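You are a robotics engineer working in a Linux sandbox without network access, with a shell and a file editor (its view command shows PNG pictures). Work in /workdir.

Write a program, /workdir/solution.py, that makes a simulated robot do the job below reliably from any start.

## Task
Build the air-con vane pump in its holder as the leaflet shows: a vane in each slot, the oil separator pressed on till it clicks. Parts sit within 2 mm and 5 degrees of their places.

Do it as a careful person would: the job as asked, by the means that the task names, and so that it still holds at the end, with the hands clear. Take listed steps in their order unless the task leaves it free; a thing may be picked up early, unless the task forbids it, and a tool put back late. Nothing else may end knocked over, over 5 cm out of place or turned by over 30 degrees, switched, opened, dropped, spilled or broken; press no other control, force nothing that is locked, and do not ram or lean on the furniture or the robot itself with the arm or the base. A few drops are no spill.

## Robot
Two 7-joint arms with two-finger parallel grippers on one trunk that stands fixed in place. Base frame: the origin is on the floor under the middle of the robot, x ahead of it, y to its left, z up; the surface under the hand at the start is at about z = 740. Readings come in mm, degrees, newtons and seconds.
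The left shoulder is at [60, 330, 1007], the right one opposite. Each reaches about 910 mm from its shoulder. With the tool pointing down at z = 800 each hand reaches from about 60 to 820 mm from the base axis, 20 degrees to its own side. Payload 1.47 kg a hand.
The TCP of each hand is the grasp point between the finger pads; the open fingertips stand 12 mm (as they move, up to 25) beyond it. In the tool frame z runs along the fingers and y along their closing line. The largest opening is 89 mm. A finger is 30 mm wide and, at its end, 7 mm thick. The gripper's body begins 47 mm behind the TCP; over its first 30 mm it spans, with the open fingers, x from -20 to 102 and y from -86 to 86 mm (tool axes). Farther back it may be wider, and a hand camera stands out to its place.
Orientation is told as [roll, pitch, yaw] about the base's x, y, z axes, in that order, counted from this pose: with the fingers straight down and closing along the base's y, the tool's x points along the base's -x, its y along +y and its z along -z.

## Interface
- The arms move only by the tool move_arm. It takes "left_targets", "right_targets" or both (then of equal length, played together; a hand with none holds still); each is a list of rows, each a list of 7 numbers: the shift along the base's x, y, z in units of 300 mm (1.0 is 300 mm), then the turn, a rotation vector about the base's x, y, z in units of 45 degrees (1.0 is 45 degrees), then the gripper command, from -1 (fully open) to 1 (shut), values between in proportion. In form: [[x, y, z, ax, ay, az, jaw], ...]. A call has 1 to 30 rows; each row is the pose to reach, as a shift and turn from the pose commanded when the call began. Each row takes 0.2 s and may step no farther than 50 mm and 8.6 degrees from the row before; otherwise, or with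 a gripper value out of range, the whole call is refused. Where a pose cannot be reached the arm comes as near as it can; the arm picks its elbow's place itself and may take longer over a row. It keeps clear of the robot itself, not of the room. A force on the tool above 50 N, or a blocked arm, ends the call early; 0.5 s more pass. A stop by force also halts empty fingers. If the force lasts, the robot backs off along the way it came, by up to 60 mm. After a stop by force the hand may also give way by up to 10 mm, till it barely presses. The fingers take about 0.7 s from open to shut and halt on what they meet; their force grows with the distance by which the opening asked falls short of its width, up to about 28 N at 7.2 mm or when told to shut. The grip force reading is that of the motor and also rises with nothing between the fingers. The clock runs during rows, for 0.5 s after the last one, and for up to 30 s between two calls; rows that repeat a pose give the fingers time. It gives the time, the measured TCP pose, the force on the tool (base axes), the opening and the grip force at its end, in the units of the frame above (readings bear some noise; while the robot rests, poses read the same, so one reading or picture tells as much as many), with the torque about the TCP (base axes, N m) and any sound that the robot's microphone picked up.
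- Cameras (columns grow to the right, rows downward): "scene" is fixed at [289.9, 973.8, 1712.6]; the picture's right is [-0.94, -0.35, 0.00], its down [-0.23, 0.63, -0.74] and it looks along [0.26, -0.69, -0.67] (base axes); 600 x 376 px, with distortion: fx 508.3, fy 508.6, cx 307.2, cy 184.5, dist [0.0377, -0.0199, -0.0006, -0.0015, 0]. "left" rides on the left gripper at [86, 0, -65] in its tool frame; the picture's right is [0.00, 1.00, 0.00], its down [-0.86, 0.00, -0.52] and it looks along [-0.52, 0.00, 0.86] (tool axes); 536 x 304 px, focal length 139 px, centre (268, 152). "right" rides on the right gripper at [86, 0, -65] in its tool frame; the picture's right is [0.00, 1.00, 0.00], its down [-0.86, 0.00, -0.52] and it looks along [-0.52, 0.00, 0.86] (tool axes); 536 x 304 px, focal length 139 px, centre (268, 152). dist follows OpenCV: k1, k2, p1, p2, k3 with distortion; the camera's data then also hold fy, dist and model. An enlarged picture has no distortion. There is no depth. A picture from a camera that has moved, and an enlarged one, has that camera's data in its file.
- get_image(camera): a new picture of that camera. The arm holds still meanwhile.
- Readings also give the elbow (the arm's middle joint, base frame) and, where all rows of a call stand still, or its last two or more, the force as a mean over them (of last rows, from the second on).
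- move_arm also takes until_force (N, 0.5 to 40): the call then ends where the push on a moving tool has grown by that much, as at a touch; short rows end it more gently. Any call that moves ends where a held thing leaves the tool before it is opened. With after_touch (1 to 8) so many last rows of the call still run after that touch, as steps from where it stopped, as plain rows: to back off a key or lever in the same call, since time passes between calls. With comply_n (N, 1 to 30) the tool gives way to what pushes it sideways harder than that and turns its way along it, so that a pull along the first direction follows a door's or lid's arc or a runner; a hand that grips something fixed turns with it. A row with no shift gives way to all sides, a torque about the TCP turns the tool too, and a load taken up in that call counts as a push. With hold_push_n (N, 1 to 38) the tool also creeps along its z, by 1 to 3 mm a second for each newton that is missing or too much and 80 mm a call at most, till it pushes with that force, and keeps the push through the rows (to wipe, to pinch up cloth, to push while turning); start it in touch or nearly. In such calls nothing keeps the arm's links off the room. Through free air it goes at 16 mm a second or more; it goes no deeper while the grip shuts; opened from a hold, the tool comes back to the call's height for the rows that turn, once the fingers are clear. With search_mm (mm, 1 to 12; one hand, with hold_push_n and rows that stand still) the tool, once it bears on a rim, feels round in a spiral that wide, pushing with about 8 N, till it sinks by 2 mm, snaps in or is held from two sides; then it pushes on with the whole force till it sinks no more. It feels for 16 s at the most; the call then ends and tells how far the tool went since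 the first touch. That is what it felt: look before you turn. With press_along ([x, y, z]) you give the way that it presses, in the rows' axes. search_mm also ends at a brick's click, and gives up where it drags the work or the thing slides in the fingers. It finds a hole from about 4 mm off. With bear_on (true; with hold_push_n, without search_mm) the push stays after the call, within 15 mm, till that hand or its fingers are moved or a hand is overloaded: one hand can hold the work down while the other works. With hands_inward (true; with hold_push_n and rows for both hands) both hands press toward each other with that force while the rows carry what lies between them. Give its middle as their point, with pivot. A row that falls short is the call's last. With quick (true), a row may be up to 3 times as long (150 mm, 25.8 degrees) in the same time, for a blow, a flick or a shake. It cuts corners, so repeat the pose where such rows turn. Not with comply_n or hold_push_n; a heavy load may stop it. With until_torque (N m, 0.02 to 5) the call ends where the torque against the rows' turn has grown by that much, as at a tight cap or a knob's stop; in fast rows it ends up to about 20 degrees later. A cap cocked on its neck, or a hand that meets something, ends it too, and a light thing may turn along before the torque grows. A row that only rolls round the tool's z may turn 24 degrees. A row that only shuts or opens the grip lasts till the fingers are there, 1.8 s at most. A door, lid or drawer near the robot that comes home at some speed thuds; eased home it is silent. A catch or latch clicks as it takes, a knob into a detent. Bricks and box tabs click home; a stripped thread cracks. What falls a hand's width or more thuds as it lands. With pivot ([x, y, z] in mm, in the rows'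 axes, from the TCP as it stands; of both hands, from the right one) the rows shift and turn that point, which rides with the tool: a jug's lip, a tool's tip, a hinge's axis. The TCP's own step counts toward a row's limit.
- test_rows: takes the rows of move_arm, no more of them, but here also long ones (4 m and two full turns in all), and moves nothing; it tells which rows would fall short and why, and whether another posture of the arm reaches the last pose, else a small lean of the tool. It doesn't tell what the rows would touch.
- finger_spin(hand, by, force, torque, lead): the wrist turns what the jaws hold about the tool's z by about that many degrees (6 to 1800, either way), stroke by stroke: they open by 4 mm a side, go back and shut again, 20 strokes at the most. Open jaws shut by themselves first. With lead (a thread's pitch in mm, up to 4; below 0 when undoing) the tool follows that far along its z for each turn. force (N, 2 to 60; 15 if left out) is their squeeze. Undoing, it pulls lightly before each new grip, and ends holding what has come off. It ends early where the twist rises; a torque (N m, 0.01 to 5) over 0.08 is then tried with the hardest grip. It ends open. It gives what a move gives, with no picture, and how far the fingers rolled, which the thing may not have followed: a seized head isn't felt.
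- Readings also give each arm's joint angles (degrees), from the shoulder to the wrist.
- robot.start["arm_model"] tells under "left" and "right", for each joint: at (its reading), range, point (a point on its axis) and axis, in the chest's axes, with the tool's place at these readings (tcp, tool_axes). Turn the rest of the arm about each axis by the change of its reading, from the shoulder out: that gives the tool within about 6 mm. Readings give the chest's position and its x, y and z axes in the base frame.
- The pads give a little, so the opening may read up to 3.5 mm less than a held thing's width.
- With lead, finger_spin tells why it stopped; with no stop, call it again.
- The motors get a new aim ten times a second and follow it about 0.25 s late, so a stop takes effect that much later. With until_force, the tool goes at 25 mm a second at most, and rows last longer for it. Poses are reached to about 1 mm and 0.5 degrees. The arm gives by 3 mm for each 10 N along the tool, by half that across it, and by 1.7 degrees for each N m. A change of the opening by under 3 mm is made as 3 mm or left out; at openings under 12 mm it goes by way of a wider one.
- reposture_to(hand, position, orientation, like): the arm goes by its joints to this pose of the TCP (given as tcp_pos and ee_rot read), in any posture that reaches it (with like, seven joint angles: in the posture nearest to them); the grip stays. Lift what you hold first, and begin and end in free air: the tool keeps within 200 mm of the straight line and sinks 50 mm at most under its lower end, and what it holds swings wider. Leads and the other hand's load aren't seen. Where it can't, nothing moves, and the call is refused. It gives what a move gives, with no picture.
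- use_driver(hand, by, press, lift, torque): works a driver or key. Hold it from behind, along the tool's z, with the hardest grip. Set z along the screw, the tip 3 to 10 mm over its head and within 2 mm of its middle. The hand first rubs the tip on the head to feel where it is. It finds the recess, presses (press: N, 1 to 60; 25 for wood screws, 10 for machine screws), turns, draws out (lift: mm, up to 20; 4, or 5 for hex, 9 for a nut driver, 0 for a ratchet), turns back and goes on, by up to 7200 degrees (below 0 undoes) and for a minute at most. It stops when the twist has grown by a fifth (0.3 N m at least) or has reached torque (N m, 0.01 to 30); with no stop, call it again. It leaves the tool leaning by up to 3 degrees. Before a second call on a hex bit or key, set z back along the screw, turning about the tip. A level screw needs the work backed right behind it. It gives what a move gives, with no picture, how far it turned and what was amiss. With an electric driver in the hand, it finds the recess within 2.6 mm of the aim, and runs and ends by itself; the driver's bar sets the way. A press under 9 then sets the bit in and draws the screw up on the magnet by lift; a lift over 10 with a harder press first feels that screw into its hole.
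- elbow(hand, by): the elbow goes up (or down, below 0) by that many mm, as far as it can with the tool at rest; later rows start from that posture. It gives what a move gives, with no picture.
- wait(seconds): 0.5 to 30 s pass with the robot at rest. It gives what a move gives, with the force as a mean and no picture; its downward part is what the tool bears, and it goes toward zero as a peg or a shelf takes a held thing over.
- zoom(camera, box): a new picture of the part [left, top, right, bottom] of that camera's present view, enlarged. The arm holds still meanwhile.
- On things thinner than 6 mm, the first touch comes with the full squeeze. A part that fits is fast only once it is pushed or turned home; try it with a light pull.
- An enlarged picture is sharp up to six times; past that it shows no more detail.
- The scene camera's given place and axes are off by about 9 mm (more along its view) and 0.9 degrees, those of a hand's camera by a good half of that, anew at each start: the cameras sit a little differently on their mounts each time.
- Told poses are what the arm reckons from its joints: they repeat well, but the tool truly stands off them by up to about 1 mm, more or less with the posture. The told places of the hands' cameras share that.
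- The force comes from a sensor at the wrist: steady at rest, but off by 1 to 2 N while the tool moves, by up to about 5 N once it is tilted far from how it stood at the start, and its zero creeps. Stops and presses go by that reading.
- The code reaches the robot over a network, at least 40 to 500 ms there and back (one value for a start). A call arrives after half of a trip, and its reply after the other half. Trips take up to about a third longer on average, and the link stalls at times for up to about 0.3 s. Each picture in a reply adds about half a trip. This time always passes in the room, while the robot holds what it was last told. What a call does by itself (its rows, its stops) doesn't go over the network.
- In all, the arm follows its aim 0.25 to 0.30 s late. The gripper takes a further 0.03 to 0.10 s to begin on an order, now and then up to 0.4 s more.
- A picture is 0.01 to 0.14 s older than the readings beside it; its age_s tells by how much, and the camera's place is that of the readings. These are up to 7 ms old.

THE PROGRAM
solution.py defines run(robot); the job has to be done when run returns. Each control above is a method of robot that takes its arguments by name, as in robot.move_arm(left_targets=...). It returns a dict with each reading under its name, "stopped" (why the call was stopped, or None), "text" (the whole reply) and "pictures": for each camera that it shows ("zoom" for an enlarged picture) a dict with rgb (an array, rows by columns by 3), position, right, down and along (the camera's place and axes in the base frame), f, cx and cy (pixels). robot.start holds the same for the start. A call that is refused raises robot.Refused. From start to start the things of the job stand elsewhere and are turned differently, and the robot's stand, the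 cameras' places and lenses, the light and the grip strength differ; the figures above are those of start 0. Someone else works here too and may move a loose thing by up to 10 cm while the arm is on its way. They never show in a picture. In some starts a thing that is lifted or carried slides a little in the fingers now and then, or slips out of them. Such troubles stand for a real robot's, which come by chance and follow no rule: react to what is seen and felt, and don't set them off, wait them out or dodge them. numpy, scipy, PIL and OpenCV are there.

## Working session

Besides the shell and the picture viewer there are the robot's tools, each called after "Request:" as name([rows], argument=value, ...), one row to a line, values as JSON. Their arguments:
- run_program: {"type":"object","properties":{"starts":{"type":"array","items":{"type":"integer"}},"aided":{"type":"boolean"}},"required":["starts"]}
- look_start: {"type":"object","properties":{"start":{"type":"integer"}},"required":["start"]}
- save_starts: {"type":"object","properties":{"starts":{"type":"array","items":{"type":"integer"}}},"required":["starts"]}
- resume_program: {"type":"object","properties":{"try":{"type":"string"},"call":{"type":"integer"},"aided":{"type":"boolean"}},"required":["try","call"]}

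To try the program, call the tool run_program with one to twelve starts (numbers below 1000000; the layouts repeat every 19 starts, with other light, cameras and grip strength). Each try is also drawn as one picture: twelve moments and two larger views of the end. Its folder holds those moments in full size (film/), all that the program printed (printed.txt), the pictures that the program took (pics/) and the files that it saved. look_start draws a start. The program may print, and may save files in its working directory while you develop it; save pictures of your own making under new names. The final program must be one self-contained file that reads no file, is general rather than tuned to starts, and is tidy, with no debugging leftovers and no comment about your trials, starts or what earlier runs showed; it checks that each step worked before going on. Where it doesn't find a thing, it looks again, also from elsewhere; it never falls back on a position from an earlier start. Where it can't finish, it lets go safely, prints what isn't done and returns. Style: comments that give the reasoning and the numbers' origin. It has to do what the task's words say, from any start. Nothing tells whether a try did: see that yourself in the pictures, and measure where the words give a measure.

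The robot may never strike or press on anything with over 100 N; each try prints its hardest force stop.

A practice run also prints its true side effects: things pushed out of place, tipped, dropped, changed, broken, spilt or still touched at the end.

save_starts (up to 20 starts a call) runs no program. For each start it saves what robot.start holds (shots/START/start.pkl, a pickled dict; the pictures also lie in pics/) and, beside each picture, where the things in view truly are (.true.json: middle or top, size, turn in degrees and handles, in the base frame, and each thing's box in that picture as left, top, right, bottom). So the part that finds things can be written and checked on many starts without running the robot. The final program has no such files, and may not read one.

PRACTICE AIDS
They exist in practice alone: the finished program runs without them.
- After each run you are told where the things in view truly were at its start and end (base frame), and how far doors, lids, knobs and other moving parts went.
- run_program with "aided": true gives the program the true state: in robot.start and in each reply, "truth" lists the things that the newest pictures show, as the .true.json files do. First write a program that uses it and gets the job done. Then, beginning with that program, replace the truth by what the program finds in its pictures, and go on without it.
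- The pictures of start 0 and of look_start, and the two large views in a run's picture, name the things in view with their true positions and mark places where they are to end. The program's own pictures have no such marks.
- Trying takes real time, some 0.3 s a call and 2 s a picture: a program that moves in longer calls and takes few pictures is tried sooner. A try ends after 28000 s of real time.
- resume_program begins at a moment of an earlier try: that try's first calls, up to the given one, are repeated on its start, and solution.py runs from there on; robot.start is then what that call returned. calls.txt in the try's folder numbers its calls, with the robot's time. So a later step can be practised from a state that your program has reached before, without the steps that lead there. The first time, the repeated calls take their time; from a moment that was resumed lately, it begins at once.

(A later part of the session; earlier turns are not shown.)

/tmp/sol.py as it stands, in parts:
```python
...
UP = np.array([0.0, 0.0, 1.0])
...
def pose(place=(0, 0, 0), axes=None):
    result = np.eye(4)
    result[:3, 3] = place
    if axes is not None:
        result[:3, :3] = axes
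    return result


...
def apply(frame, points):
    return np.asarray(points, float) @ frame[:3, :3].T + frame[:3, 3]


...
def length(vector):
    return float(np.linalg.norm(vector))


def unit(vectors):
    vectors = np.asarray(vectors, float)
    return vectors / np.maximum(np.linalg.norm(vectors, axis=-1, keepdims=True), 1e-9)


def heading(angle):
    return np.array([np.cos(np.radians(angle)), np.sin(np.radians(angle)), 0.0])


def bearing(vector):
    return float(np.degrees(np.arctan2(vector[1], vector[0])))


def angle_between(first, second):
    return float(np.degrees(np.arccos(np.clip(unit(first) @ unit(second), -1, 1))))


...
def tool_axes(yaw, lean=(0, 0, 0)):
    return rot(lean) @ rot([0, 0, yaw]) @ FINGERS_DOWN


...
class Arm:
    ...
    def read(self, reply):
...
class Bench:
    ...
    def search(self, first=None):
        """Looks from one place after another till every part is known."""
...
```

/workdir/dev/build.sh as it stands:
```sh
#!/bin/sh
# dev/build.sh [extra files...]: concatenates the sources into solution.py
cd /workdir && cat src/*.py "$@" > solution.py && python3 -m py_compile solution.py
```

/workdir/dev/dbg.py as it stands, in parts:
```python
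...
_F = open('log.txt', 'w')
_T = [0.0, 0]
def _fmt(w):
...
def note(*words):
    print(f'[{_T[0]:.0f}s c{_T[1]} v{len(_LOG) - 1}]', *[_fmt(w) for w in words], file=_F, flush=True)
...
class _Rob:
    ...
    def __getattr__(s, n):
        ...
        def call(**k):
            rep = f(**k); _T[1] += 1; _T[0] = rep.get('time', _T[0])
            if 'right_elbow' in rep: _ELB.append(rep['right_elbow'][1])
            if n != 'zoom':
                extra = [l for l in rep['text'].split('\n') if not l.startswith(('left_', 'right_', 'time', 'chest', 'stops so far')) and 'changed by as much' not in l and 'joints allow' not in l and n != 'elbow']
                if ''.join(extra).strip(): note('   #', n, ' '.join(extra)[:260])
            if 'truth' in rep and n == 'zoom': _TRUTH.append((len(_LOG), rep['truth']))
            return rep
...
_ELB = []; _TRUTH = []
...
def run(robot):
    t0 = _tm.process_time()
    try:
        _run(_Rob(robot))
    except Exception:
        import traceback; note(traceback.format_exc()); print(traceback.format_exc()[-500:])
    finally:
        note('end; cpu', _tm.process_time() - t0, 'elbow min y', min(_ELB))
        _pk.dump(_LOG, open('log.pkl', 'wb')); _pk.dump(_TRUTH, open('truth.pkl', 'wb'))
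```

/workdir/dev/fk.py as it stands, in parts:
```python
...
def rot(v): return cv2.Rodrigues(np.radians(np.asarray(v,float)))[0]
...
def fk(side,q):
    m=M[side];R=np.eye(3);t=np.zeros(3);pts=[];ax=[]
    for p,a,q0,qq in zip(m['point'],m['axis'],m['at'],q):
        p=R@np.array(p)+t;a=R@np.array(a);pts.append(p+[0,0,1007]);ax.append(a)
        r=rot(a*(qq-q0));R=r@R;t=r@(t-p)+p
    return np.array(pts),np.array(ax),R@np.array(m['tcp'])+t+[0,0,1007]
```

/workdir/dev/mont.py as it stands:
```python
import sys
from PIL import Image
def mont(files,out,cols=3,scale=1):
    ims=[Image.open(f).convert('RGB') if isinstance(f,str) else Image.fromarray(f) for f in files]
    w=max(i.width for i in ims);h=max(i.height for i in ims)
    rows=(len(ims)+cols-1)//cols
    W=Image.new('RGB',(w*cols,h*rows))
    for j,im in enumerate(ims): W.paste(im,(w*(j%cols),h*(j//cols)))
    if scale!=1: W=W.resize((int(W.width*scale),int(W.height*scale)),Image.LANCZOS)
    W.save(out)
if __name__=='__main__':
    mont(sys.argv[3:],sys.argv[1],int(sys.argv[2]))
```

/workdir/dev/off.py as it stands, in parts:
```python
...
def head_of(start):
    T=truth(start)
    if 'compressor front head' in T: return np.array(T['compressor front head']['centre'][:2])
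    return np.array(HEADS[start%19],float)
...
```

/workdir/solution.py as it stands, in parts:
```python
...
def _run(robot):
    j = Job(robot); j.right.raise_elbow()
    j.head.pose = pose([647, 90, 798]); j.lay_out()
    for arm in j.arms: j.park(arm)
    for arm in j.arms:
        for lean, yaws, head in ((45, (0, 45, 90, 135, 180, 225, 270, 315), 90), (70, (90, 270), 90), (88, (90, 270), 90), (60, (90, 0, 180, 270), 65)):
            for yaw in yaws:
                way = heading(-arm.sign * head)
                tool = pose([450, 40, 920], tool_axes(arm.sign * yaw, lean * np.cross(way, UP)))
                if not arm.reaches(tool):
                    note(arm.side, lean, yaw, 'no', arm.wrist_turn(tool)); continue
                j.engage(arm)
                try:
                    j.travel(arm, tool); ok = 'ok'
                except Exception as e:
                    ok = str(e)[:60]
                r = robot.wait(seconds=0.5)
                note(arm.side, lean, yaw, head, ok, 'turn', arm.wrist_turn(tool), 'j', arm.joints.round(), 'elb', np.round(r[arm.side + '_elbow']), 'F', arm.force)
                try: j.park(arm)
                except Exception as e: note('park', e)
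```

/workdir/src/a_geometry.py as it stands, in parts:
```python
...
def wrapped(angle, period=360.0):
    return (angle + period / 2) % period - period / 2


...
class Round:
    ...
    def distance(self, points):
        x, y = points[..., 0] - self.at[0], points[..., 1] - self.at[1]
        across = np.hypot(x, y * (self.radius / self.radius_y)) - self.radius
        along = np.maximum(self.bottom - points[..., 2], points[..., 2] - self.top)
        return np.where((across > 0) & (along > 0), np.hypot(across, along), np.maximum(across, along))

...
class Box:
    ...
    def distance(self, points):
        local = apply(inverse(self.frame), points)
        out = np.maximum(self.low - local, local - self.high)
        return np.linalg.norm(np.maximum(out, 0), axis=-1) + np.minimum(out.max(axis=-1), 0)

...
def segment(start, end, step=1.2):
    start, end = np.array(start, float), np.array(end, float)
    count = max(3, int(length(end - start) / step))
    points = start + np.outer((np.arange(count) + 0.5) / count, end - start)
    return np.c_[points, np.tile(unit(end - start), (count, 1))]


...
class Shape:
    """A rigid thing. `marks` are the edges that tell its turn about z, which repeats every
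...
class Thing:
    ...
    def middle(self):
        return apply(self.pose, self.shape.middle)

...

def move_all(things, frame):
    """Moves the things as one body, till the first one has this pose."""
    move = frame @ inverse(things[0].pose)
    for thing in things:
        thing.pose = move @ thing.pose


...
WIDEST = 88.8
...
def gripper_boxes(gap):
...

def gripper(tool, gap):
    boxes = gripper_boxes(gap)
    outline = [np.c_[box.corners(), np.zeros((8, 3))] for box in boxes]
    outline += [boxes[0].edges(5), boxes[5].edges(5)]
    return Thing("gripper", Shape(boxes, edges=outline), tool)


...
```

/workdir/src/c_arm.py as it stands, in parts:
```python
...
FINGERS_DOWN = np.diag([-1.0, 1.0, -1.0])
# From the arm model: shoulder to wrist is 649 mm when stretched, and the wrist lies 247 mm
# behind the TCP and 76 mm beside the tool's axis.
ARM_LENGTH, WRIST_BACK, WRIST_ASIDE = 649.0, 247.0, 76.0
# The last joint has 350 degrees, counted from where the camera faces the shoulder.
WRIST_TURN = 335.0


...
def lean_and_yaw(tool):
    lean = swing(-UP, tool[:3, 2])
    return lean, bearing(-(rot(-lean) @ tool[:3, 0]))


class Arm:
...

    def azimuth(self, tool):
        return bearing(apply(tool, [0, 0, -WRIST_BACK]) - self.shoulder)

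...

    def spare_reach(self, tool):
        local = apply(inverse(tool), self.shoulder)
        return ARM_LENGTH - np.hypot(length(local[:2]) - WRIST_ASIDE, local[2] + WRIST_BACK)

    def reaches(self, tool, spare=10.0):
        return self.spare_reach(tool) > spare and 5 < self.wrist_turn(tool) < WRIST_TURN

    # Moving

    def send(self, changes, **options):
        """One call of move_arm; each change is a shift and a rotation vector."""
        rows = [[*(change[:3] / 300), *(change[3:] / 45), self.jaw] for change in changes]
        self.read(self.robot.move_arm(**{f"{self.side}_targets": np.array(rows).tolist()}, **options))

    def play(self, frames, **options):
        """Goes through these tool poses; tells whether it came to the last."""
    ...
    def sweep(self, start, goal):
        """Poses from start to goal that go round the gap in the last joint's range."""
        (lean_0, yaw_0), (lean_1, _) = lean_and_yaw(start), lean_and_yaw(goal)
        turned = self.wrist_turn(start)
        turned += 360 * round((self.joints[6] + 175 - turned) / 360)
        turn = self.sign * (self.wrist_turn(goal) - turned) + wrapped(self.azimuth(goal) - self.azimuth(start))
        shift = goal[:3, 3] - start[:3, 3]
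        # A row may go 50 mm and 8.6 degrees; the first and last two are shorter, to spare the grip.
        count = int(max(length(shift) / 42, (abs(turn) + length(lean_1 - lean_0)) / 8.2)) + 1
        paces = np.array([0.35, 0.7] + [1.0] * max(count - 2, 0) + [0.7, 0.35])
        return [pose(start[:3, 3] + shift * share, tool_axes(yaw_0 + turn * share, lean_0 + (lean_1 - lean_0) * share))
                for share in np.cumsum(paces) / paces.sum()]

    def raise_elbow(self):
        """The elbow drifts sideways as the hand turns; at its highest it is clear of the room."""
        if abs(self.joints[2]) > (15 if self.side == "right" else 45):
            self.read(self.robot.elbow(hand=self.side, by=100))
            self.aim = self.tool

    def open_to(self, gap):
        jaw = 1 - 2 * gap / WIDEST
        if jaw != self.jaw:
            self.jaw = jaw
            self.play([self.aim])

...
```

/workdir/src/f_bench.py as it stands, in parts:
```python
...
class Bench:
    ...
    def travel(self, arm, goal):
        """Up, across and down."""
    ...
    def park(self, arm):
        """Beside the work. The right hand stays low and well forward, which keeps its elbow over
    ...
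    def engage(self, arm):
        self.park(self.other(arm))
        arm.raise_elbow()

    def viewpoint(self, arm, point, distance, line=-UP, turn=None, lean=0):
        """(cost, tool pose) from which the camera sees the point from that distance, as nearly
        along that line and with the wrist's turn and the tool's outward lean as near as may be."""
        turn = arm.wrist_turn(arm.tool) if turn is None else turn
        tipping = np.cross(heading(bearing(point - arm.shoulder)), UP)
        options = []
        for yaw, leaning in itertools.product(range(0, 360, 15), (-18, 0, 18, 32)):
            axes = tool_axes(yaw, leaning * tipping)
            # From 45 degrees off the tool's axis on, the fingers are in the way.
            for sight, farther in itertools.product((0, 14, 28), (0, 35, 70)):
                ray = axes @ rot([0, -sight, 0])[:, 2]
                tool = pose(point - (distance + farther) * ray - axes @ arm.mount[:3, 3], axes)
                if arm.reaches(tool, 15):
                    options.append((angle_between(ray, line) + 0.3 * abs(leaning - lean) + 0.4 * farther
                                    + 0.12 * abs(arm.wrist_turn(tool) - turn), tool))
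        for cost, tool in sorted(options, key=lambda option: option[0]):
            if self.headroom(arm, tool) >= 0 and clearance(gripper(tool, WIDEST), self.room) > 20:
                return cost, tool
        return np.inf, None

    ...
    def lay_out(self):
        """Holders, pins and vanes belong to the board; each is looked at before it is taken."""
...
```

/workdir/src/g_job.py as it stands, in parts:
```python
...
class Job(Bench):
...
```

```bash
cd /workdir; cut -d' ' -f4- runs/013_start0/log.txt | cut -c1-190
```

```text
left 45 0 90 ok turn 16.48 j [ 114.  -32.  -86.  139.   21.   25. -175.] elb [ 169.  449. 1257.] F [ 0.3 -0.1  0.1]
left 45 45 90 ok turn 61.48 j [  60.   -0.  -37.  135.   64.   46. -159.] elb [ 107.  312. 1300.] F [0.  0.2 0.1]
left 45 90 90 ok turn 106.48 j [  51.   -1.  -28.  135.   64.   45. -114.] elb [ 105.  313. 1301.] F [ 0.3 -0.1  0. ]
left 45 135 90 ok turn 151.48 j [ 44.  -1. -20. 135.  64.  46. -69.] elb [ 105.  312. 1301.] F [-0.1  0.2  0.1]
left 45 180 90 ok turn 196.48 j [ 37.  -0. -14. 135.  64.  46. -24.] elb [ 106.  311. 1301.] F [-0.1  0.1 -0.3]
left 45 225 90 ok turn 241.48 j [ 31.  -0.  -8. 135.  64.  46.  21.] elb [ 106.  311. 1301.] F [0.1 0.  0. ]
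left 45 270 90 ok turn 286.48 j [ 26.  -0.  -3. 135.  64.  46.  66.] elb [ 106.  311. 1300.] F [ 0.1  0.2 -0.1]
left 45 315 90 ok turn 331.48 j [ 21.  -0.   2. 135.  64.  46. 111.] elb [ 105.  310. 1301.] F [-0.2  0.5  0.1]
left 70 90 90 ok turn 98.44 j [  53.    9.  -41.  137.   91.   72. -141.] elb [ 140.  283. 1290.] F [0.2 0.2 0. ]
left 70 270 90 ok turn 278.44 j [ 28.   7. -16. 137.  89.  68.  39.] elb [ 143.  302. 1291.] F [ 0.2 -0.2 -0.5]
left 88 90 90 ok turn 96.31 j [  49.   24.  -44.  137.  104.   99. -152.] elb [ 188.  237. 1259.] F [-0.1 -0.1 -0.5]
left 88 270 90 ok turn 276.31 j [ 30.  20. -24. 136.  99.  92.  26.] elb [ 194.  277. 1267.] F [-0.2 -0.2 -0.3]
left 60 90 65 ok turn 107.79 j [ 118.  -56.  -82.  155.   34.  -22. -116.] elb [ 217.  518. 1176.] F [ 0.   0.  -0.3]
left 60 0 65 ok turn 17.79 j [ 116.  -49.  -90.  158.    2.  -20. -176.] elb [ 203.  506. 1200.] F [ 0.   0.  -0.4]
left 60 180 65 ok turn 197.79 j [ 68.  -8. -39. 146. 113.  29. -75.] elb [  91.  343. 1303.] F [ 0.1  0.3 -0.5]
left 60 270 65 ok turn 287.79 j [ 28.  -6.   0. 146. 112.  34.  18.] elb [  79.  320. 1304.] F [ 0.   0.4 -0.3]
   # move_arm the right forearm leant on something, up to 25 N stopped in row 1 (right hand): the arm was blocked (forearm on something outside); the commanded pose is now the measured one
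right 45 0 90 the right arm didn't get there: stopped in row 1 (right hand turn 26.61 j [ 70. -21. -52. 131. -19.  64. -92.] elb [  73. -414. 1292.] F [ 0.1  0.1 -0.1]
right 45 45 90 ok turn 71.61 j [  54.    6.  -20.  128.   70.   40. -155.] elb [ 122. -277. 1293.] F [ 0.  -0.1 -0.2]
right 45 90 90 ok turn 116.61 j [  51.    6.  -18.  128.   69.   41. -110.] elb [ 124. -277. 1293.] F [ 0.3 -0.4 -0.3]
right 45 135 90 ok turn 161.61 j [ 48.   6. -14. 128.  69.  40. -64.] elb [ 124. -279. 1293.] F [ 0.2 -0.3  0.3]
right 45 180 90 ok turn 206.61 j [ 46.   6. -12. 128.  68.  40. -19.] elb [ 125. -279. 1293.] F [ 0.1  0.  -0.2]
right 45 225 90 ok turn 251.61 j [ 43.   6.  -9. 128.  69.  40.  26.] elb [ 125. -281. 1293.] F [0.2 0.1 0. ]
right 45 270 90 ok turn 296.61 j [ 40.   6.  -7. 128.  69.  40.  70.] elb [ 127. -282. 1293.] F [ 0.1 -0.2  0.2]
right 45 315 no 341.61
right 70 90 90 ok turn 109.47 j [  54.   12.  -30.  132.  100.   65. -139.] elb [ 145. -259. 1283.] F [ 0.4  0.1 -0.1]
right 70 270 90 ok turn 289.47 j [ 41.  11. -16. 132.  99.  62.  39.] elb [ 150. -273. 1285.] F [-0.1 -0.1  0. ]
right 88 90 90 ok turn 107.52 j [  53.   24.  -35.  133.  113.   90. -150.] elb [ 179. -223. 1258.] F [-0.4  0.1 -0.4]
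right 88 270 90 ok turn 287.52 j [ 29.  20. -10. 132. 108.  82.  27.] elb [ 195. -265. 1264.] F [ 0.1  0.1 -0.4]
right 60 90 65 ok turn 120.45 j [  57.    2.  -17.  136.  124.   27. -165.] elb [ 107. -287. 1298.] F [ 0.3 -0.7  0.1]
right 60 0 65 ok turn 30.45 j [ 139.  -45.  -97.  149.    9.  -28. -173.] elb [ 253. -430. 1210.] F [ 0.  -0.1  0.2]
   # move_arm the right forearm leant on something, up to 115 N hardest press of base, trunk or arm so far: 48 N stopped in row 5 (right hand): the arm was blocked (forearm on something outs
park the right arm didn't get there: stopped in row 5 (right hand): the arm was blocked (forearm on something outside); the commanded pose is now the measured one
   # move_arm hardest press of base, trunk or arm so far: 48 N
   # wait hardest press of base, trunk or arm so far: 48 N
right 60 180 65 ok turn 210.45 j [ 142.  -36. -108.  149.  -17.  -28.   34.] elb [ 235. -404. 1236.] F [-0.1 -0.1 -0.2]
   # move_arm the right forearm leant on something, up to 104 N hardest press of base, trunk or arm so far: 58 N stopped in row 7 (right hand): the arm was blocked (forearm on something outs
park the right arm didn't get there: stopped in row 7 (right hand): the arm was blocked (forearm on something outside); the commanded pose is now the measured one
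   # move_arm hardest press of base, trunk or arm so far: 58 N
   # wait hardest press of base, trunk or arm so far: 58 N
right 60 270 65 ok turn 300.45 j [ 149.  -29. -119.  147.  -33.  -31.  142.] elb [ 223. -375. 1252.] F [ 0.  -0.2  0.2]
   # move_arm the right forearm leant on something, up to 23 N hardest press of base, trunk or arm so far: 58 N stopped in row 7 (right hand): the arm was blocked; the commanded pose is now 
park the right arm didn't get there: stopped in row 7 (right hand): the arm was blocked; the commanded pose is now the measured one
end; cpu 1.39 elbow min y -443.00
```

```bash
cd /workdir; head -c 1200 runs/013_start0/calls.txt; echo; sed -n '66,76p' runs/013_start0/calls.txt | cut -c1-200; cat dev/fk.py; grep -l "leant\|forearm" runs/*/log.txt; grep -h "elbow min" runs/01*/log.txt
```

```text
1 1.1 s elbow
2 5.2 s move_arm
3 6.5 s elbow
4 9.2 s move_arm
5 14.7 s move_arm
6 15.8 s wait
7 16.8 s elbow
8 22.2 s move_arm
9 23.4 s elbow
10 27.4 s move_arm
11 28.6 s wait
12 32.6 s move_arm
13 36.3 s move_arm
14 37.4 s wait
15 41.1 s move_arm
16 44.7 s move_arm
17 45.9 s wait
18 49.6 s move_arm
19 53.2 s move_arm
20 54.4 s wait
21 58.0 s move_arm
22 62.9 s move_arm
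23 64.0 s wait
24 68.9 s move_arm
25 74.8 s move_arm
26 75.9 s wait
27 81.9 s move_arm
28 88.6 s move_arm
29 89.7 s move_arm
30 90.9 s wait
31 97.6 s move_arm
32 98.6 s move_arm
33 102.3 s move_arm
34 103.4 s wait
35 107.1 s move_arm
36 113.8 s move_arm
37 114.7 s move_arm
38 115.8 s wait
39 122.4 s move_arm
40 123.4 s move_arm
41 127.7 s move_arm
42 128.8 s wait
43 133.0 s move_arm
44 139.9 s move_arm
45 141.5 s move_arm
46 142.6 s wait
47 149.5 s move_arm
48 151.1 s move_arm
49 154.8 s move_arm
50 155.9 s wait
51 158.5 s elbow
52 163.0 s move_arm
53 164.8 s elbow
54 170.3 s move_arm
55 171.4 s wait
56 173.8 s elbow
57 180.2 s move_arm
58 181.6 s elbow
59 185.8 s move_arm
60 186.9 s wait
61 191.2 s move_arm
62 192.3 s elbow
63 198.8 s move_arm
64 199.9 s wait
65 206.4 s move_arm
66 207.4 s elbow
67 209.0 s move_arm
66 207.4 s elbow
67 209.0 s move_arm
68 210.1 s wait
69 211.2 s elbow
70 212.7 s move_arm
71 213.9 s elbow
72 216.6 s move_arm
73 217.7 s wait
74 218.7 s elbow
75 221.3 s move_arm
76 222.3 s elbow
import pickle,numpy as np,cv2
np.set_printoptions(precision=1,suppress=True,linewidth=200)
def rot(v): return cv2.Rodrigues(np.radians(np.asarray(v,float)))[0]
M=pickle.load(open('/workdir/shots/0/start.pkl','rb'))['arm_model']
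def fk(side,q):
    m=M[side];R=np.eye(3);t=np.zeros(3);pts=[];ax=[]
    for p,a,q0,qq in zip(m['point'],m['axis'],m['at'],q):
        p=R@np.array(p)+t;a=R@np.array(a);pts.append(p+[0,0,1007]);ax.append(a)
        r=rot(a*(qq-q0));R=r@R;t=r@(t-p)+p
    return np.array(pts),np.array(ax),R@np.array(m['tcp'])+t+[0,0,1007]
runs/013_start0/log.txt
[747s c519 v69] end; cpu 80.85 elbow min y -383.90
[273s c150 v37] end; cpu 48.95 elbow min y -352.00
[496s c287 v51] end; cpu 46.69 elbow min y -380.10
[672s c471 v78] end; cpu 76.89 elbow min y -383.90
[457s c265 v69] end; cpu 31.20 elbow min y -390.10
[335s c217 v62] end; cpu 26.51 elbow min y -432.00
[470s c294 v81] end; cpu 37.09 elbow min y -358.10
[393s c138 v-1] end; cpu 1.39 elbow min y -443.00
```

View /workdir/runs/013_start0/film.png

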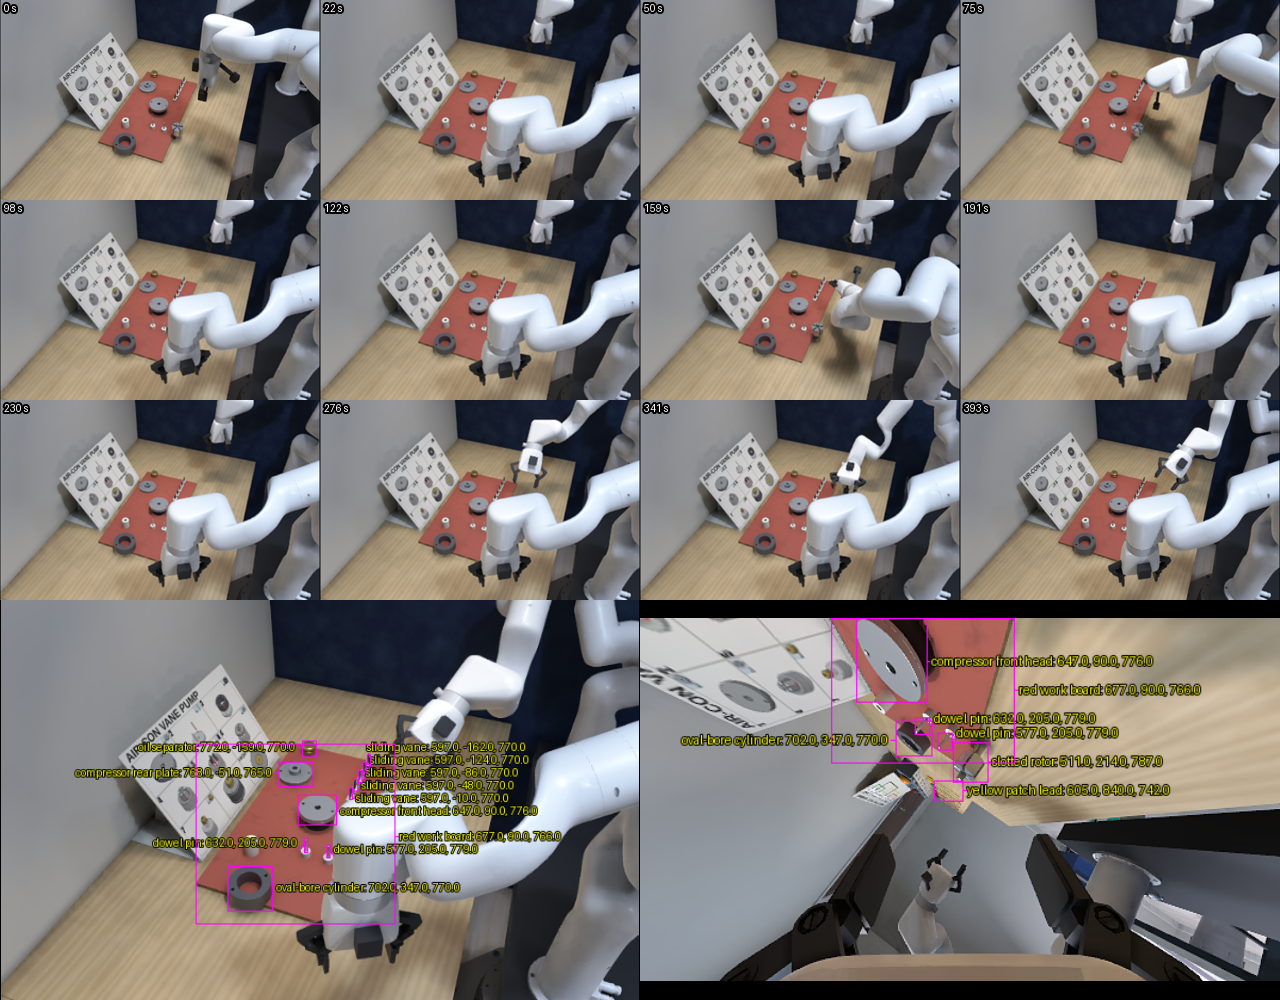

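```bash
cd /workdir; cat > dev/x2.py <<'E'
exec(open('/workdir/dev/off.py').read())
for s in range(19):
    S=pickle.load(open(f'shots/{s}/start.pkl','rb'))
    print(s, head_of(s), np.round(S['right_elbow']), np.round(S['right_joint angles']), np.round(S['right_tcp_pos']), np.round(S['left_elbow']))
print(S['arm_model']['right']['range'])
E
python3 dev/x2.py; python3 dev/mont.py dev/a.png 3 shots/{9,2,7,0,5,11}/pics/*_right.png
```

```text
0 [647.  90.] [  93. -403. 1294.] [  83.  -20.  -51.  120.  -16.   73. -141.] [ 437. -152. 1019.] [  24.  377. 1299.]
1 [697.  90.] [  44. -382. 1300.] [  56.  -20.  -17.  118.   -6.   81. -140.] [ 375. -114. 1074.] [  30.  325. 1303.]
2 [597.  90.] [  37. -414. 1292.] [  61.  -26.  -23.  119.  -10.   85. -139.] [ 363. -144. 1090.] [  74.  422. 1290.]
3 [647.  40.] [  90. -417. 1290.] [  83.  -23.  -50.  122.  -18.   74. -140.] [ 433. -164. 1021.] [  37.  411. 1292.]
4 [697.  90.] [  38. -408. 1293.] [  60.  -25.  -22.  120.   -9.   83. -139.] [ 366. -138. 1080.] [  32.  422. 1289.]
5 [647. -10.] [  28. -420. 1289.] [  59.  -28.  -22.  122.  -10.   84. -140.] [ 360. -154. 1084.] [  36.  416. 1291.]
6 [597.  90.] [  44. -381. 1300.] [  56.  -20.  -17.  117.   -6.   82. -140.] [ 375. -114. 1081.] [  29.  429. 1286.]
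7 [597. -60.] [  49. -503. 1249.] [  75.  -43.  -41.  121.  -26.   93. -139.] [ 384. -257. 1092.] [ 100.  303. 1301.]
8 [647. -60.] [  45. -500. 1251.] [  74.  -42.  -38.  116.  -25.   99. -140.] [ 377. -269. 1128.] [  55.  335. 1305.]
9 [697. 140.] [  41. -360. 1303.] [  45.  -17.   -8.  115.   -2.   82. -142.] [ 379. -100. 1082.] [   4.  431. 1281.]
10 [647.  40.] [  87. -429. 1287.] [  82.  -25.  -49.  121.  -19.   77. -140.] [ 429. -173. 1035.] [  22.  378. 1298.]
11 [647.  40.] [  82. -447. 1280.] [  82.  -29.  -47.  118.  -21.   84. -139.] [ 422. -191. 1066.] [  58.  348. 1304.]
12 [597.  40.] [  75. -458. 1275.] [  80.  -32.  -45.  117.  -22.   87. -139.] [ 415. -205. 1081.] [  40.  407. 1294.]
13 [597.  90.] [  89. -416. 1291.] [  83.  -23.  -49.  115.  -17.   80. -141.] [ 433. -163. 1061.] [  83.  481. 1262.]
14 [597. -10.] [  39. -429. 1287.] [  65.  -28.  -25.  115.  -12.   91. -138.] [ 357. -159. 1121.] [  75.  320. 1304.]
15 [647. -10.] [  75. -234. 1288.] [-71. -22.  60. 114.  19.  78. 163.] [ 490. -336. 1042.] [  50.  335. 1304.]
16 [597.  90.] [  49. -376. 1301.] [  56.  -18.  -18.  112.   -5.   85. -140.] [ 377. -108. 1102.] [  73.  521. 1235.]
17 [597.  90.] [  43. -381. 1300.] [  55.  -20.  -17.  116.   -6.   83. -140.] [ 374. -114. 1089.] [  22.  456. 1274.]
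18 [597. -60.] [  19. -457. 1273.] [  63.  -36.  -25.  122.  -14.   91. -138.] [ 341. -192. 1109.] [  50.  358. 1303.]
[[-175.0, 175.0], [-116.0, 118.0], [-175.0, 175.0], [-3.0, 181.0], [-175.0, 175.0], [-95.0, 178.0], [-175.0, 175.0]]
```

View /workdir/dev/a.png

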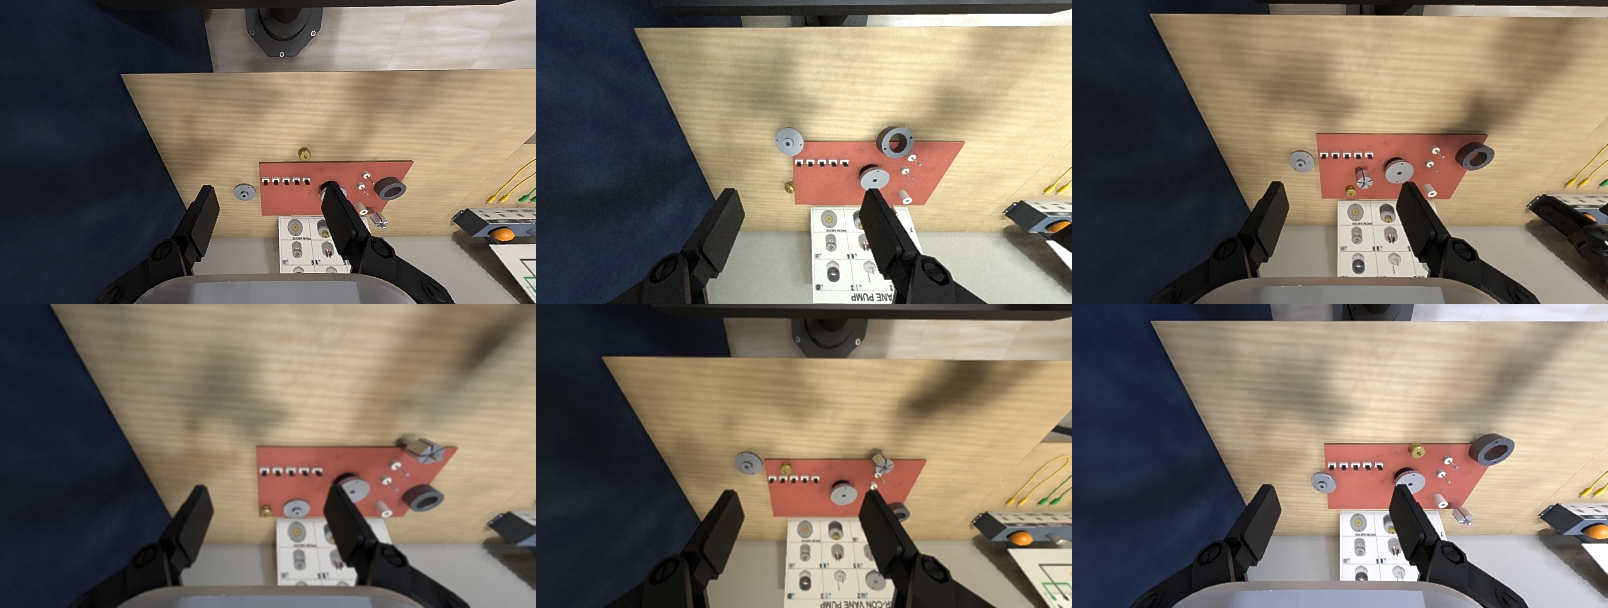

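```bash
cd /workdir; cat > dev/x3.py <<'E'
exec(open('/workdir/dev/off.py').read())
from fk import *
P,A,T=fk('left',[0,0,0,90,0,90,0]); print(P,A,T)
def posture(side,tool):
    sign=1 if side=='left' else -1; sh=np.array([60,330*sign,1007.])
    back=apply(tool,[0,0,-247]); toward=unit((tool[:3,:3].T@(sh-back))*[1,1,0])
    for _ in range(3):
        span=back+76*tool[:3,:3]@toward-sh; d=length(span)
        droop=np.degrees(np.arccos(min((d*d+351.2**2-297.7**2)/(2*d*351.2),1)))+OFF
        fore=tool[:3,:3].T@rot(droop*unit(np.cross(UP,span)))@unit(span)
        toward=unit(-fore*[1,1,0])
    return 649-d,(sign*bearing(toward))%360,angle_between(fore,UP)
import re
for OFF in (12.7,-12.7):
  print(OFF)
  for l in open('runs/013_start0/log.txt'):
    m=re.search(r'\] (left|right) (\d+) (\d+) (\d+) ok .* j \[(.*?)\]',l)
    if not m: continue
    side,lean,yaw,head=m[1],*map(int,m.groups()[1:4]);j=np.array(m[5].split(),float);s=1 if side=='left' else -1
    if abs(j[2])>45 or yaw in(135,180,225): continue
    tool=pose([450,40,920],tool_axes(s*yaw,lean*np.cross(heading(-s*head),UP)))
    print(side,lean,yaw,head,np.array(posture(side,tool)),j[6]+175,j[5])
E
python3 dev/x3.py
```

```text
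[[  60.   330.  1007. ]
 [  60.   330.  1007. ]
 [  60.   330.  1300. ]
 [ 112.5  330.1 1300. ]
 [ 454.9  330.1 1377.5]
 [ 454.9  330.1 1377.5]
 [ 531.   330.1 1280.5]] [[ 0.  0. -1.]
 [-0.  1.  0.]
 [ 0.  0. -1.]
 [-0.  1. -0.]
 [-1. -0. -0.]
 [-0.  1.  0.]
 [-0. -0.  1.]] [ 531.   330.1 1130.7]
12.7
left 45 45 90 [286.4  20.1  46.1] 16.0 46.0
left 45 90 90 [286.4  65.1  46.1] 61.0 45.0
left 45 270 90 [286.4 245.1  46.1] 241.0 46.0
left 45 315 90 [286.4 290.1  46.1] 286.0 46.0
left 70 90 90 [296.7  38.2  66.4] 34.0 72.0
left 70 270 90 [296.7 218.2  66.4] 214.0 68.0
left 88 90 90 [291.8  25.7  85. ] 23.0 99.0
left 88 270 90 [291.8 205.7  85. ] 201.0 92.0
left 60 270 65 [344.  196.4  34. ] 193.0 34.0
right 45 45 90 [256.1  25.   39.3] 20.0 40.0
right 45 90 90 [256.1  70.   39.3] 65.0 41.0
right 45 270 90 [256.1 250.   39.3] 245.0 40.0
right 70 90 90 [272.6  39.2  59.3] 36.0 65.0
right 70 270 90 [272.6 219.2  59.3] 214.0 62.0
right 88 90 90 [273.5  26.1  79.4] 25.0 90.0
right 88 270 90 [273.5 206.1  79.4] 202.0 82.0
right 60 90 65 [297.6  11.3  26.8] 10.0 27.0
-12.7
left 45 45 90 [302.4  41.8  59.8] 16.0 46.0
left 45 90 90 [302.4  86.8  59.8] 61.0 45.0
left 45 270 90 [302.4 266.8  59.8] 241.0 46.0
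left 45 315 90 [302.4 311.8  59.8] 286.0 46.0
left 70 90 90 [317.9  60.4  69.2] 34.0 72.0
left 70 270 90 [317.9 240.4  69.2] 214.0 68.0
left 88 90 90 [312.   46.6  83. ] 23.0 99.0
left 88 270 90 [312.  226.6  83. ] 201.0 92.0
left 60 270 65 [380.  227.8  30.3] 193.0 34.0
right 45 45 90 [272.9  49.4  52.3] 20.0 40.0
right 45 90 90 [272.9  94.4  52.3] 65.0 41.0
right 45 270 90 [272.9 274.4  52.3] 245.0 40.0
right 70 90 90 [294.6  62.9  58.8] 36.0 65.0
right 70 270 90 [294.6 242.9  58.8] 214.0 62.0
right 88 90 90 [292.6  46.9  73.4] 25.0 90.0
right 88 270 90 [292.6 226.9  73.4] 202.0 82.0
right 60 90 65 [341.1  43.9  20.3] 10.0 27.0
```

```bash
cd /workdir; cp -r src src_v1; python3 - <<'E'
import re
def sub(f,a,b,n=1):
    s=open(f).read(); assert a in s,(f,a); open(f,'w').write(s.replace(a,b,n))
A='src/a_geometry.py'
sub(A,'''def move_all(things, frame):''','''def end_for_end(shape, frame):
    """A pin or vane is the same at both ends."""
    return frame @ pose(2 * shape.middle[2] * UP, rot([0, 180, 0]))


def first_hits(things, starts, direction):
    """Where rays from these points meet the first thing. Each step is as long as the free room."""
    points = np.array(starts, float)
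    for _ in range(70):
        room = np.min([thing.distance(points) for thing in things], axis=0)
        points += direction * np.where(room > 0.01, np.maximum(room, 1.5), room)[..., None]
    return points


def move_all(things, frame):''')
sub(A,'''def gripper(tool, gap):''','''# The outer edges of the open fingers, on the camera's side.
FINGERS = Shape(gripper_boxes(WIDEST), edges=[segment([15, y, -4], [15, y, 8], 0.1) for y in (-52, 52)])


def gripper(tool, gap):''')
C='src/c_arm.py'
sub(C,'''# From the arm model: shoulder to wrist is 649 mm when stretched, and the wrist lies 247 mm
# behind the TCP and 76 mm beside the tool's axis.
ARM_LENGTH, WRIST_BACK, WRIST_ASIDE = 649.0, 247.0, 76.0
# The last joint has 350 degrees, counted from where the camera faces the shoulder.
WRIST_TURN = 335.0
''','''# From the arm model: the links' lengths, the angle by which the forearm's axis droops under the
# line from elbow to wrist, and the wrist's place behind the TCP and beside the tool's axis.
UPPER_ARM, FOREARM, DROOP, WRIST_BACK, WRIST_ASIDE = 297.7, 351.2, 12.7, 247.0, 76.0
# The wrist's turn is counted from where the camera faces the elbow. The joint ends at 5 and 355
# degrees; near there, and with a straight wrist, the arm would swing its elbow far out.
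TURN_RANGE, LEAST_BEND = (16.0, 344.0), 12.0
''')
s=open(C).read()
i=s.index('    def azimuth(self, tool):'); j=s.index('    # Moving')
s=s[:i]+'''    def posture(self, tool):
        """With the elbow at its highest: how much farther the arm reaches, the wrist's turn and its bend."""
        axes, back = tool[:3, :3], tool[:3, 3] - WRIST_BACK * tool[:3, 2] - self.shoulder
        forearm = back @ axes
        for _ in range(3):
            span = back - WRIST_ASIDE * (axes[:, :2] @ forearm[:2]) / max(length(forearm[:2]), 1e-6)
            far, level = length(span), length(span[:2])
            at_wrist = np.arccos(min((far ** 2 + FOREARM ** 2 - UPPER_ARM ** 2) / (2 * far * FOREARM), 1))
            pitch = np.arctan2(span[2], level) - at_wrist - np.radians(DROOP)
            forearm = np.array([*(span[:2] * np.cos(pitch) / level), np.sin(pitch)]) @ axes
        return UPPER_ARM + FOREARM - far, self.sign * bearing(-forearm) % 360, np.degrees(np.arccos(forearm[2]))

    def wrist_turn(self, tool):
        return self.posture(tool)[1]

    def strain(self, tool):
        """What this pose costs: nothing in the middle of the joints' ranges, endless beyond them."""
        spare, turn, bend = self.posture(tool)
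        if spare < 8 or not TURN_RANGE[0] < turn < TURN_RANGE[1] or bend < LEAST_BEND:
            return np.inf
        return (0.6 * max(30 - spare, 0) + 0.02 * max(150 - spare, 0) + 0.3 * max(abs(turn - 180) - 135, 0)
                + 0.8 * max(32 - bend, 0))

    def reaches(self, tool):
        return self.strain(tool) < 14

'''+s[j:]
i=s.index('        (lean_0, yaw_0), (lean_1, _) = '); j=s.index('        shift = goal[:3, 3] - start[:3, 3]')
s=s[:i]+'''        (lean_0, yaw_0), (lean_1, yaw_1) = lean_and_yaw(start), lean_and_yaw(goal)
        about = self.sign * (self.wrist_turn(goal) - 180 - self.joints[6])
        turn = about + wrapped(yaw_1 - yaw_0 - about)
'''+s[j:]
i=s.index('    def raise_elbow(self):'); j=s.index('    def open_to(')
s=s[:i]+'''    def centre_elbow(self):
        """The elbow drifts sideways as the hand turns, and a partition stands close by on the
        right. With the third joint at 8 degrees it stays over the shoulder or inside of it."""
        off = self.joints[2] - 8
        if abs(off) > (12 if self.side == "right" else 30) and not self.held:
            angles = Rotation.from_matrix(self.tool[:3, :3] @ FINGERS_DOWN).as_euler("xyz", degrees=True)
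            like = self.joints + [off, 0, -off, 0, 0, 0, 0]
            try:
                self.read(self.robot.reposture_to(hand=self.side, position=self.tool[:3, 3].tolist(),
                                                  orientation=angles.tolist(), like=like.tolist()))
            except self.robot.Refused:
                self.read(self.robot.elbow(hand=self.side, by=100))
            self.aim = self.tool

'''+s[j:]
open(C,'w').write(s)
for f in ('src/f_bench.py','src/g_job.py'):
    s=open(f).read(); s=s.replace('raise_elbow','centre_elbow').replace('arm.reaches(tool, 15)','arm.reaches(tool)'); open(f,'w').write(s)
E
sed -i 's/raise_elbow/centre_elbow/' dev/x1.py
python3 - <<'E'
s=open('/workdir/dev/dbg.py').read()
s=s.replace("""            if 'right_elbow' in rep: _ELB.append(rep['right_elbow'][1])
""","""            if 'right_elbow' in rep:
                _ELB.append(rep['right_elbow'][1])
                print(_T[1], n, *[np.round(rep[f'{a}_{b}']).astype(int).tolist() for a in ('left', 'right') for b in ('tcp_pos', 'joint angles', 'elbow')], file=_J, flush=True)
""").replace("_T = [0.0, 0]","_J = open('joints.txt', 'w')\n_T = [0.0, 0]").replace("print(traceback.format_exc()[-500:])","print(traceback.format_exc()[-160:])")
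open('/workdir/dev/dbg.py','w').write(s)
E
cat > dev/x1.py <<'E'

def _run(robot):
    j = Job(robot); j.right.centre_elbow()
    j.head.pose = pose([*(((647, 90), (697, 140), (647, -10))[0 if robot.start['right_tcp_pos'][1] < -140 and robot.start['right_tcp_pos'][1] > -300 else 1 if robot.start['right_tcp_pos'][1] > -140 else 2]), 798]); j.lay_out()
    for arm in j.arms: j.park(arm)
    for arm in j.arms[::-1]:
        for lean, yaws in ((45, (45, 90, 180, 270, 0)), (75, (90, 270))):
            for yaw in yaws:
                way = heading(-arm.sign * 90)
                tool = pose([500, 20 + j.site[1, 3] / 2, 930], tool_axes(arm.sign * yaw, lean * np.cross(way, UP)))
                if not arm.reaches(tool):
                    note(arm.side, lean, yaw, 'no', arm.wrist_turn(tool)); continue
                j.engage(arm)
                try:
                    j.travel(arm, tool); ok = 'ok'
                except Exception as e:
                    ok = str(e)[:60]
                note(arm.side, lean, yaw, ok, np.array(arm.posture(tool)), 'j', arm.joints.round())
                try: j.park(arm)
                except Exception as e: note('park', e)
E
dev/build.sh dev/dbg.py dev/x1.py; rm -f log.txt joints.txt
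```

```text
(no output)
```

Request:
run_program(starts=[0,9,15])

```text
start 0: the program ran to its end; ended at 150 s after 38 calls; force stops 0; side effects: none; picture: runs/014_start0/film.png
truly, at the start (base frame, mm): dowel pin middle [577.0, 205.0, 779.0], turned -90.0 degrees; dowel pin middle [632.0, 205.0, 779.0], turned -90.0 degrees; oval-bore cylinder middle [702.0, 347.0, 770.0], turned -40.0 degrees; slotted rotor middle [511.0, 214.0, 787.0], turned -9.0 degrees; sliding vane middle [597.0, -10.0, 770.0], turned -90.0 degrees; sliding vane middle [597.0, -48.0, 770.0], turned -90.0 degrees; sliding vane middle [597.0, -86.0, 770.0], turned -90.0 degrees; sliding vane middle [597.0, -124.0, 770.0], turned -90.0 degrees; sliding vane middle [597.0, -162.0, 770.0], turned -90.0 degrees; compressor rear plate middle [768.0, -51.0, 765.0], turned 105.0 degrees; oil separator middle [772.0, -159.0, 770.0], turned -172.0 degrees; compressor front head middle [647.0, 90.0, 776.0], turned -90.0 degrees; red work board middle [677.0, 90.0, 766.0], turned -90.0 degrees
truly, at the end (base frame, mm): dowel pin middle [577.0, 205.0, 779.0], turned -90.0 degrees; dowel pin middle [632.0, 205.0, 779.0], turned -90.0 degrees; oval-bore cylinder middle [702.0, 347.0, 770.0], turned -40.0 degrees; slotted rotor middle [511.0, 214.0, 787.0], turned -9.0 degrees; sliding vane middle [597.0, -10.0, 770.0], turned -90.0 degrees; sliding vane middle [597.0, -48.0, 770.0], turned -90.0 degrees; sliding vane middle [597.0, -86.0, 770.0], turned -90.0 degrees; sliding vane middle [597.0, -124.0, 770.0], turned -90.0 degrees; sliding vane middle [597.0, -162.0, 770.0], turned -90.0 degrees; compressor rear plate middle [768.0, -51.0, 765.0], turned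 105.0 degrees; oil separator middle [772.0, -159.0, 770.0], turned -172.0 degrees; compressor front head middle [647.0, 90.0, 776.0], turned -90.0 degrees; yellow patch lead middle [605.0, 840.0, 742.0]

start 9: the program ran to its end; ended at 154 s after 38 calls; force stops 0; side effects: none; picture: runs/014_start9/film.png
truly, at the start (base frame, mm): dowel pin middle [627.0, 255.0, 779.0], turned -90.0 degrees; dowel pin middle [682.0, 255.0, 779.0], turned -90.0 degrees; oval-bore cylinder middle [690.0, 362.0, 770.0], turned 137.0 degrees; slotted rotor middle [825.0, 347.0, 799.0], turned 126.0 degrees; sliding vane middle [647.0, 40.0, 770.0], turned -90.0 degrees; sliding vane middle [647.0, 2.0, 770.0], turned -90.0 degrees; sliding vane middle [647.0, -36.0, 770.0], turned -90.0 degrees; sliding vane middle [647.0, -74.0, 770.0], turned -90.0 degrees; sliding vane middle [647.0, -112.0, 770.0], turned -90.0 degrees; compressor rear plate middle [727.0, -200.0, 753.0], turned -120.0 degrees; oil separator middle [538.0, 21.0, 758.0], turned -48.0 degrees; compressor front head middle [697.0, 140.0, 776.0], turned -90.0 degrees
truly, at the end (base frame, mm): dowel pin middle [627.0, 255.0, 779.0], turned -90.0 degrees; dowel pin middle [682.0, 255.0, 779.0], turned -90.0 degrees; oval-bore cylinder middle [690.0, 362.0, 770.0], turned 137.0 degrees; slotted rotor middle [825.0, 347.0, 799.0], turned 126.0 degrees; sliding vane middle [647.0, 40.0, 770.0], turned -90.0 degrees; sliding vane middle [647.0, 2.0, 770.0], turned -90.0 degrees; sliding vane middle [647.0, -36.0, 770.0], turned -90.0 degrees; sliding vane middle [647.0, -74.0, 770.0], turned -90.0 degrees; sliding vane middle [647.0, -112.0, 770.0], turned -90.0 degrees; compressor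 rear plate middle [727.0, -200.0, 753.0], turned -120.0 degrees; oil separator middle [538.0, 21.0, 758.0], turned -48.0 degrees; compressor front head middle [697.0, 140.0, 776.0], turned -90.0 degrees

start 15: the program ran to its end; ended at 190 s after 53 calls; force stops 0; side effects: none; picture: runs/014_start15/film.png
truly, at the start (base frame, mm): dowel pin middle [577.0, 105.0, 779.0], turned -90.0 degrees; dowel pin middle [632.0, 105.0, 779.0], turned -90.0 degrees; oval-bore cylinder middle [492.0, 170.0, 765.0], turned -14.0 degrees; slotted rotor middle [773.0, -143.0, 799.0], turned -107.0 degrees; sliding vane middle [597.0, -110.0, 770.0], turned -90.0 degrees; sliding vane middle [597.0, -148.0, 770.0], turned -90.0 degrees; sliding vane middle [597.0, -186.0, 770.0], turned -90.0 degrees; sliding vane middle [597.0, -224.0, 770.0], turned -90.0 degrees; sliding vane middle [597.0, -262.0, 770.0], turned -90.0 degrees; compressor rear plate middle [733.0, -303.0, 762.0], turned 26.0 degrees; oil separator middle [480.0, -179.0, 758.0], turned -18.0 degrees; compressor front head middle [647.0, -10.0, 776.0], turned -90.0 degrees
truly, at the end (base frame, mm): dowel pin middle [577.0, 105.0, 779.0], turned -90.0 degrees; dowel pin middle [632.0, 105.0, 779.0], turned -90.0 degrees; oval-bore cylinder middle [492.0, 170.0, 765.0], turned -14.0 degrees; slotted rotor middle [773.0, -143.0, 799.0], turned -107.0 degrees; sliding vane middle [597.0, -110.0, 770.0], turned -90.0 degrees; sliding vane middle [597.0, -148.0, 770.0], turned -90.0 degrees; sliding vane middle [597.0, -186.0, 770.0], turned -90.0 degrees; sliding vane middle [597.0, -224.0, 770.0], turned -90.0 degrees; sliding vane middle [597.0, -262.0, 770.0], turned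 -90.0 degrees; compressor rear plate middle [733.0, -303.0, 762.0], turned 26.0 degrees; oil separator middle [480.0, -179.0, 758.0], turned -18.0 degrees; yellow patch lead middle [606.0, 740.0, 742.0]; compressor front head middle [647.0, -10.0, 776.0], turned -90.0 degrees; yellow banana plug middle [738.0, 714.0, 746.0], turned 90.0 degrees
```

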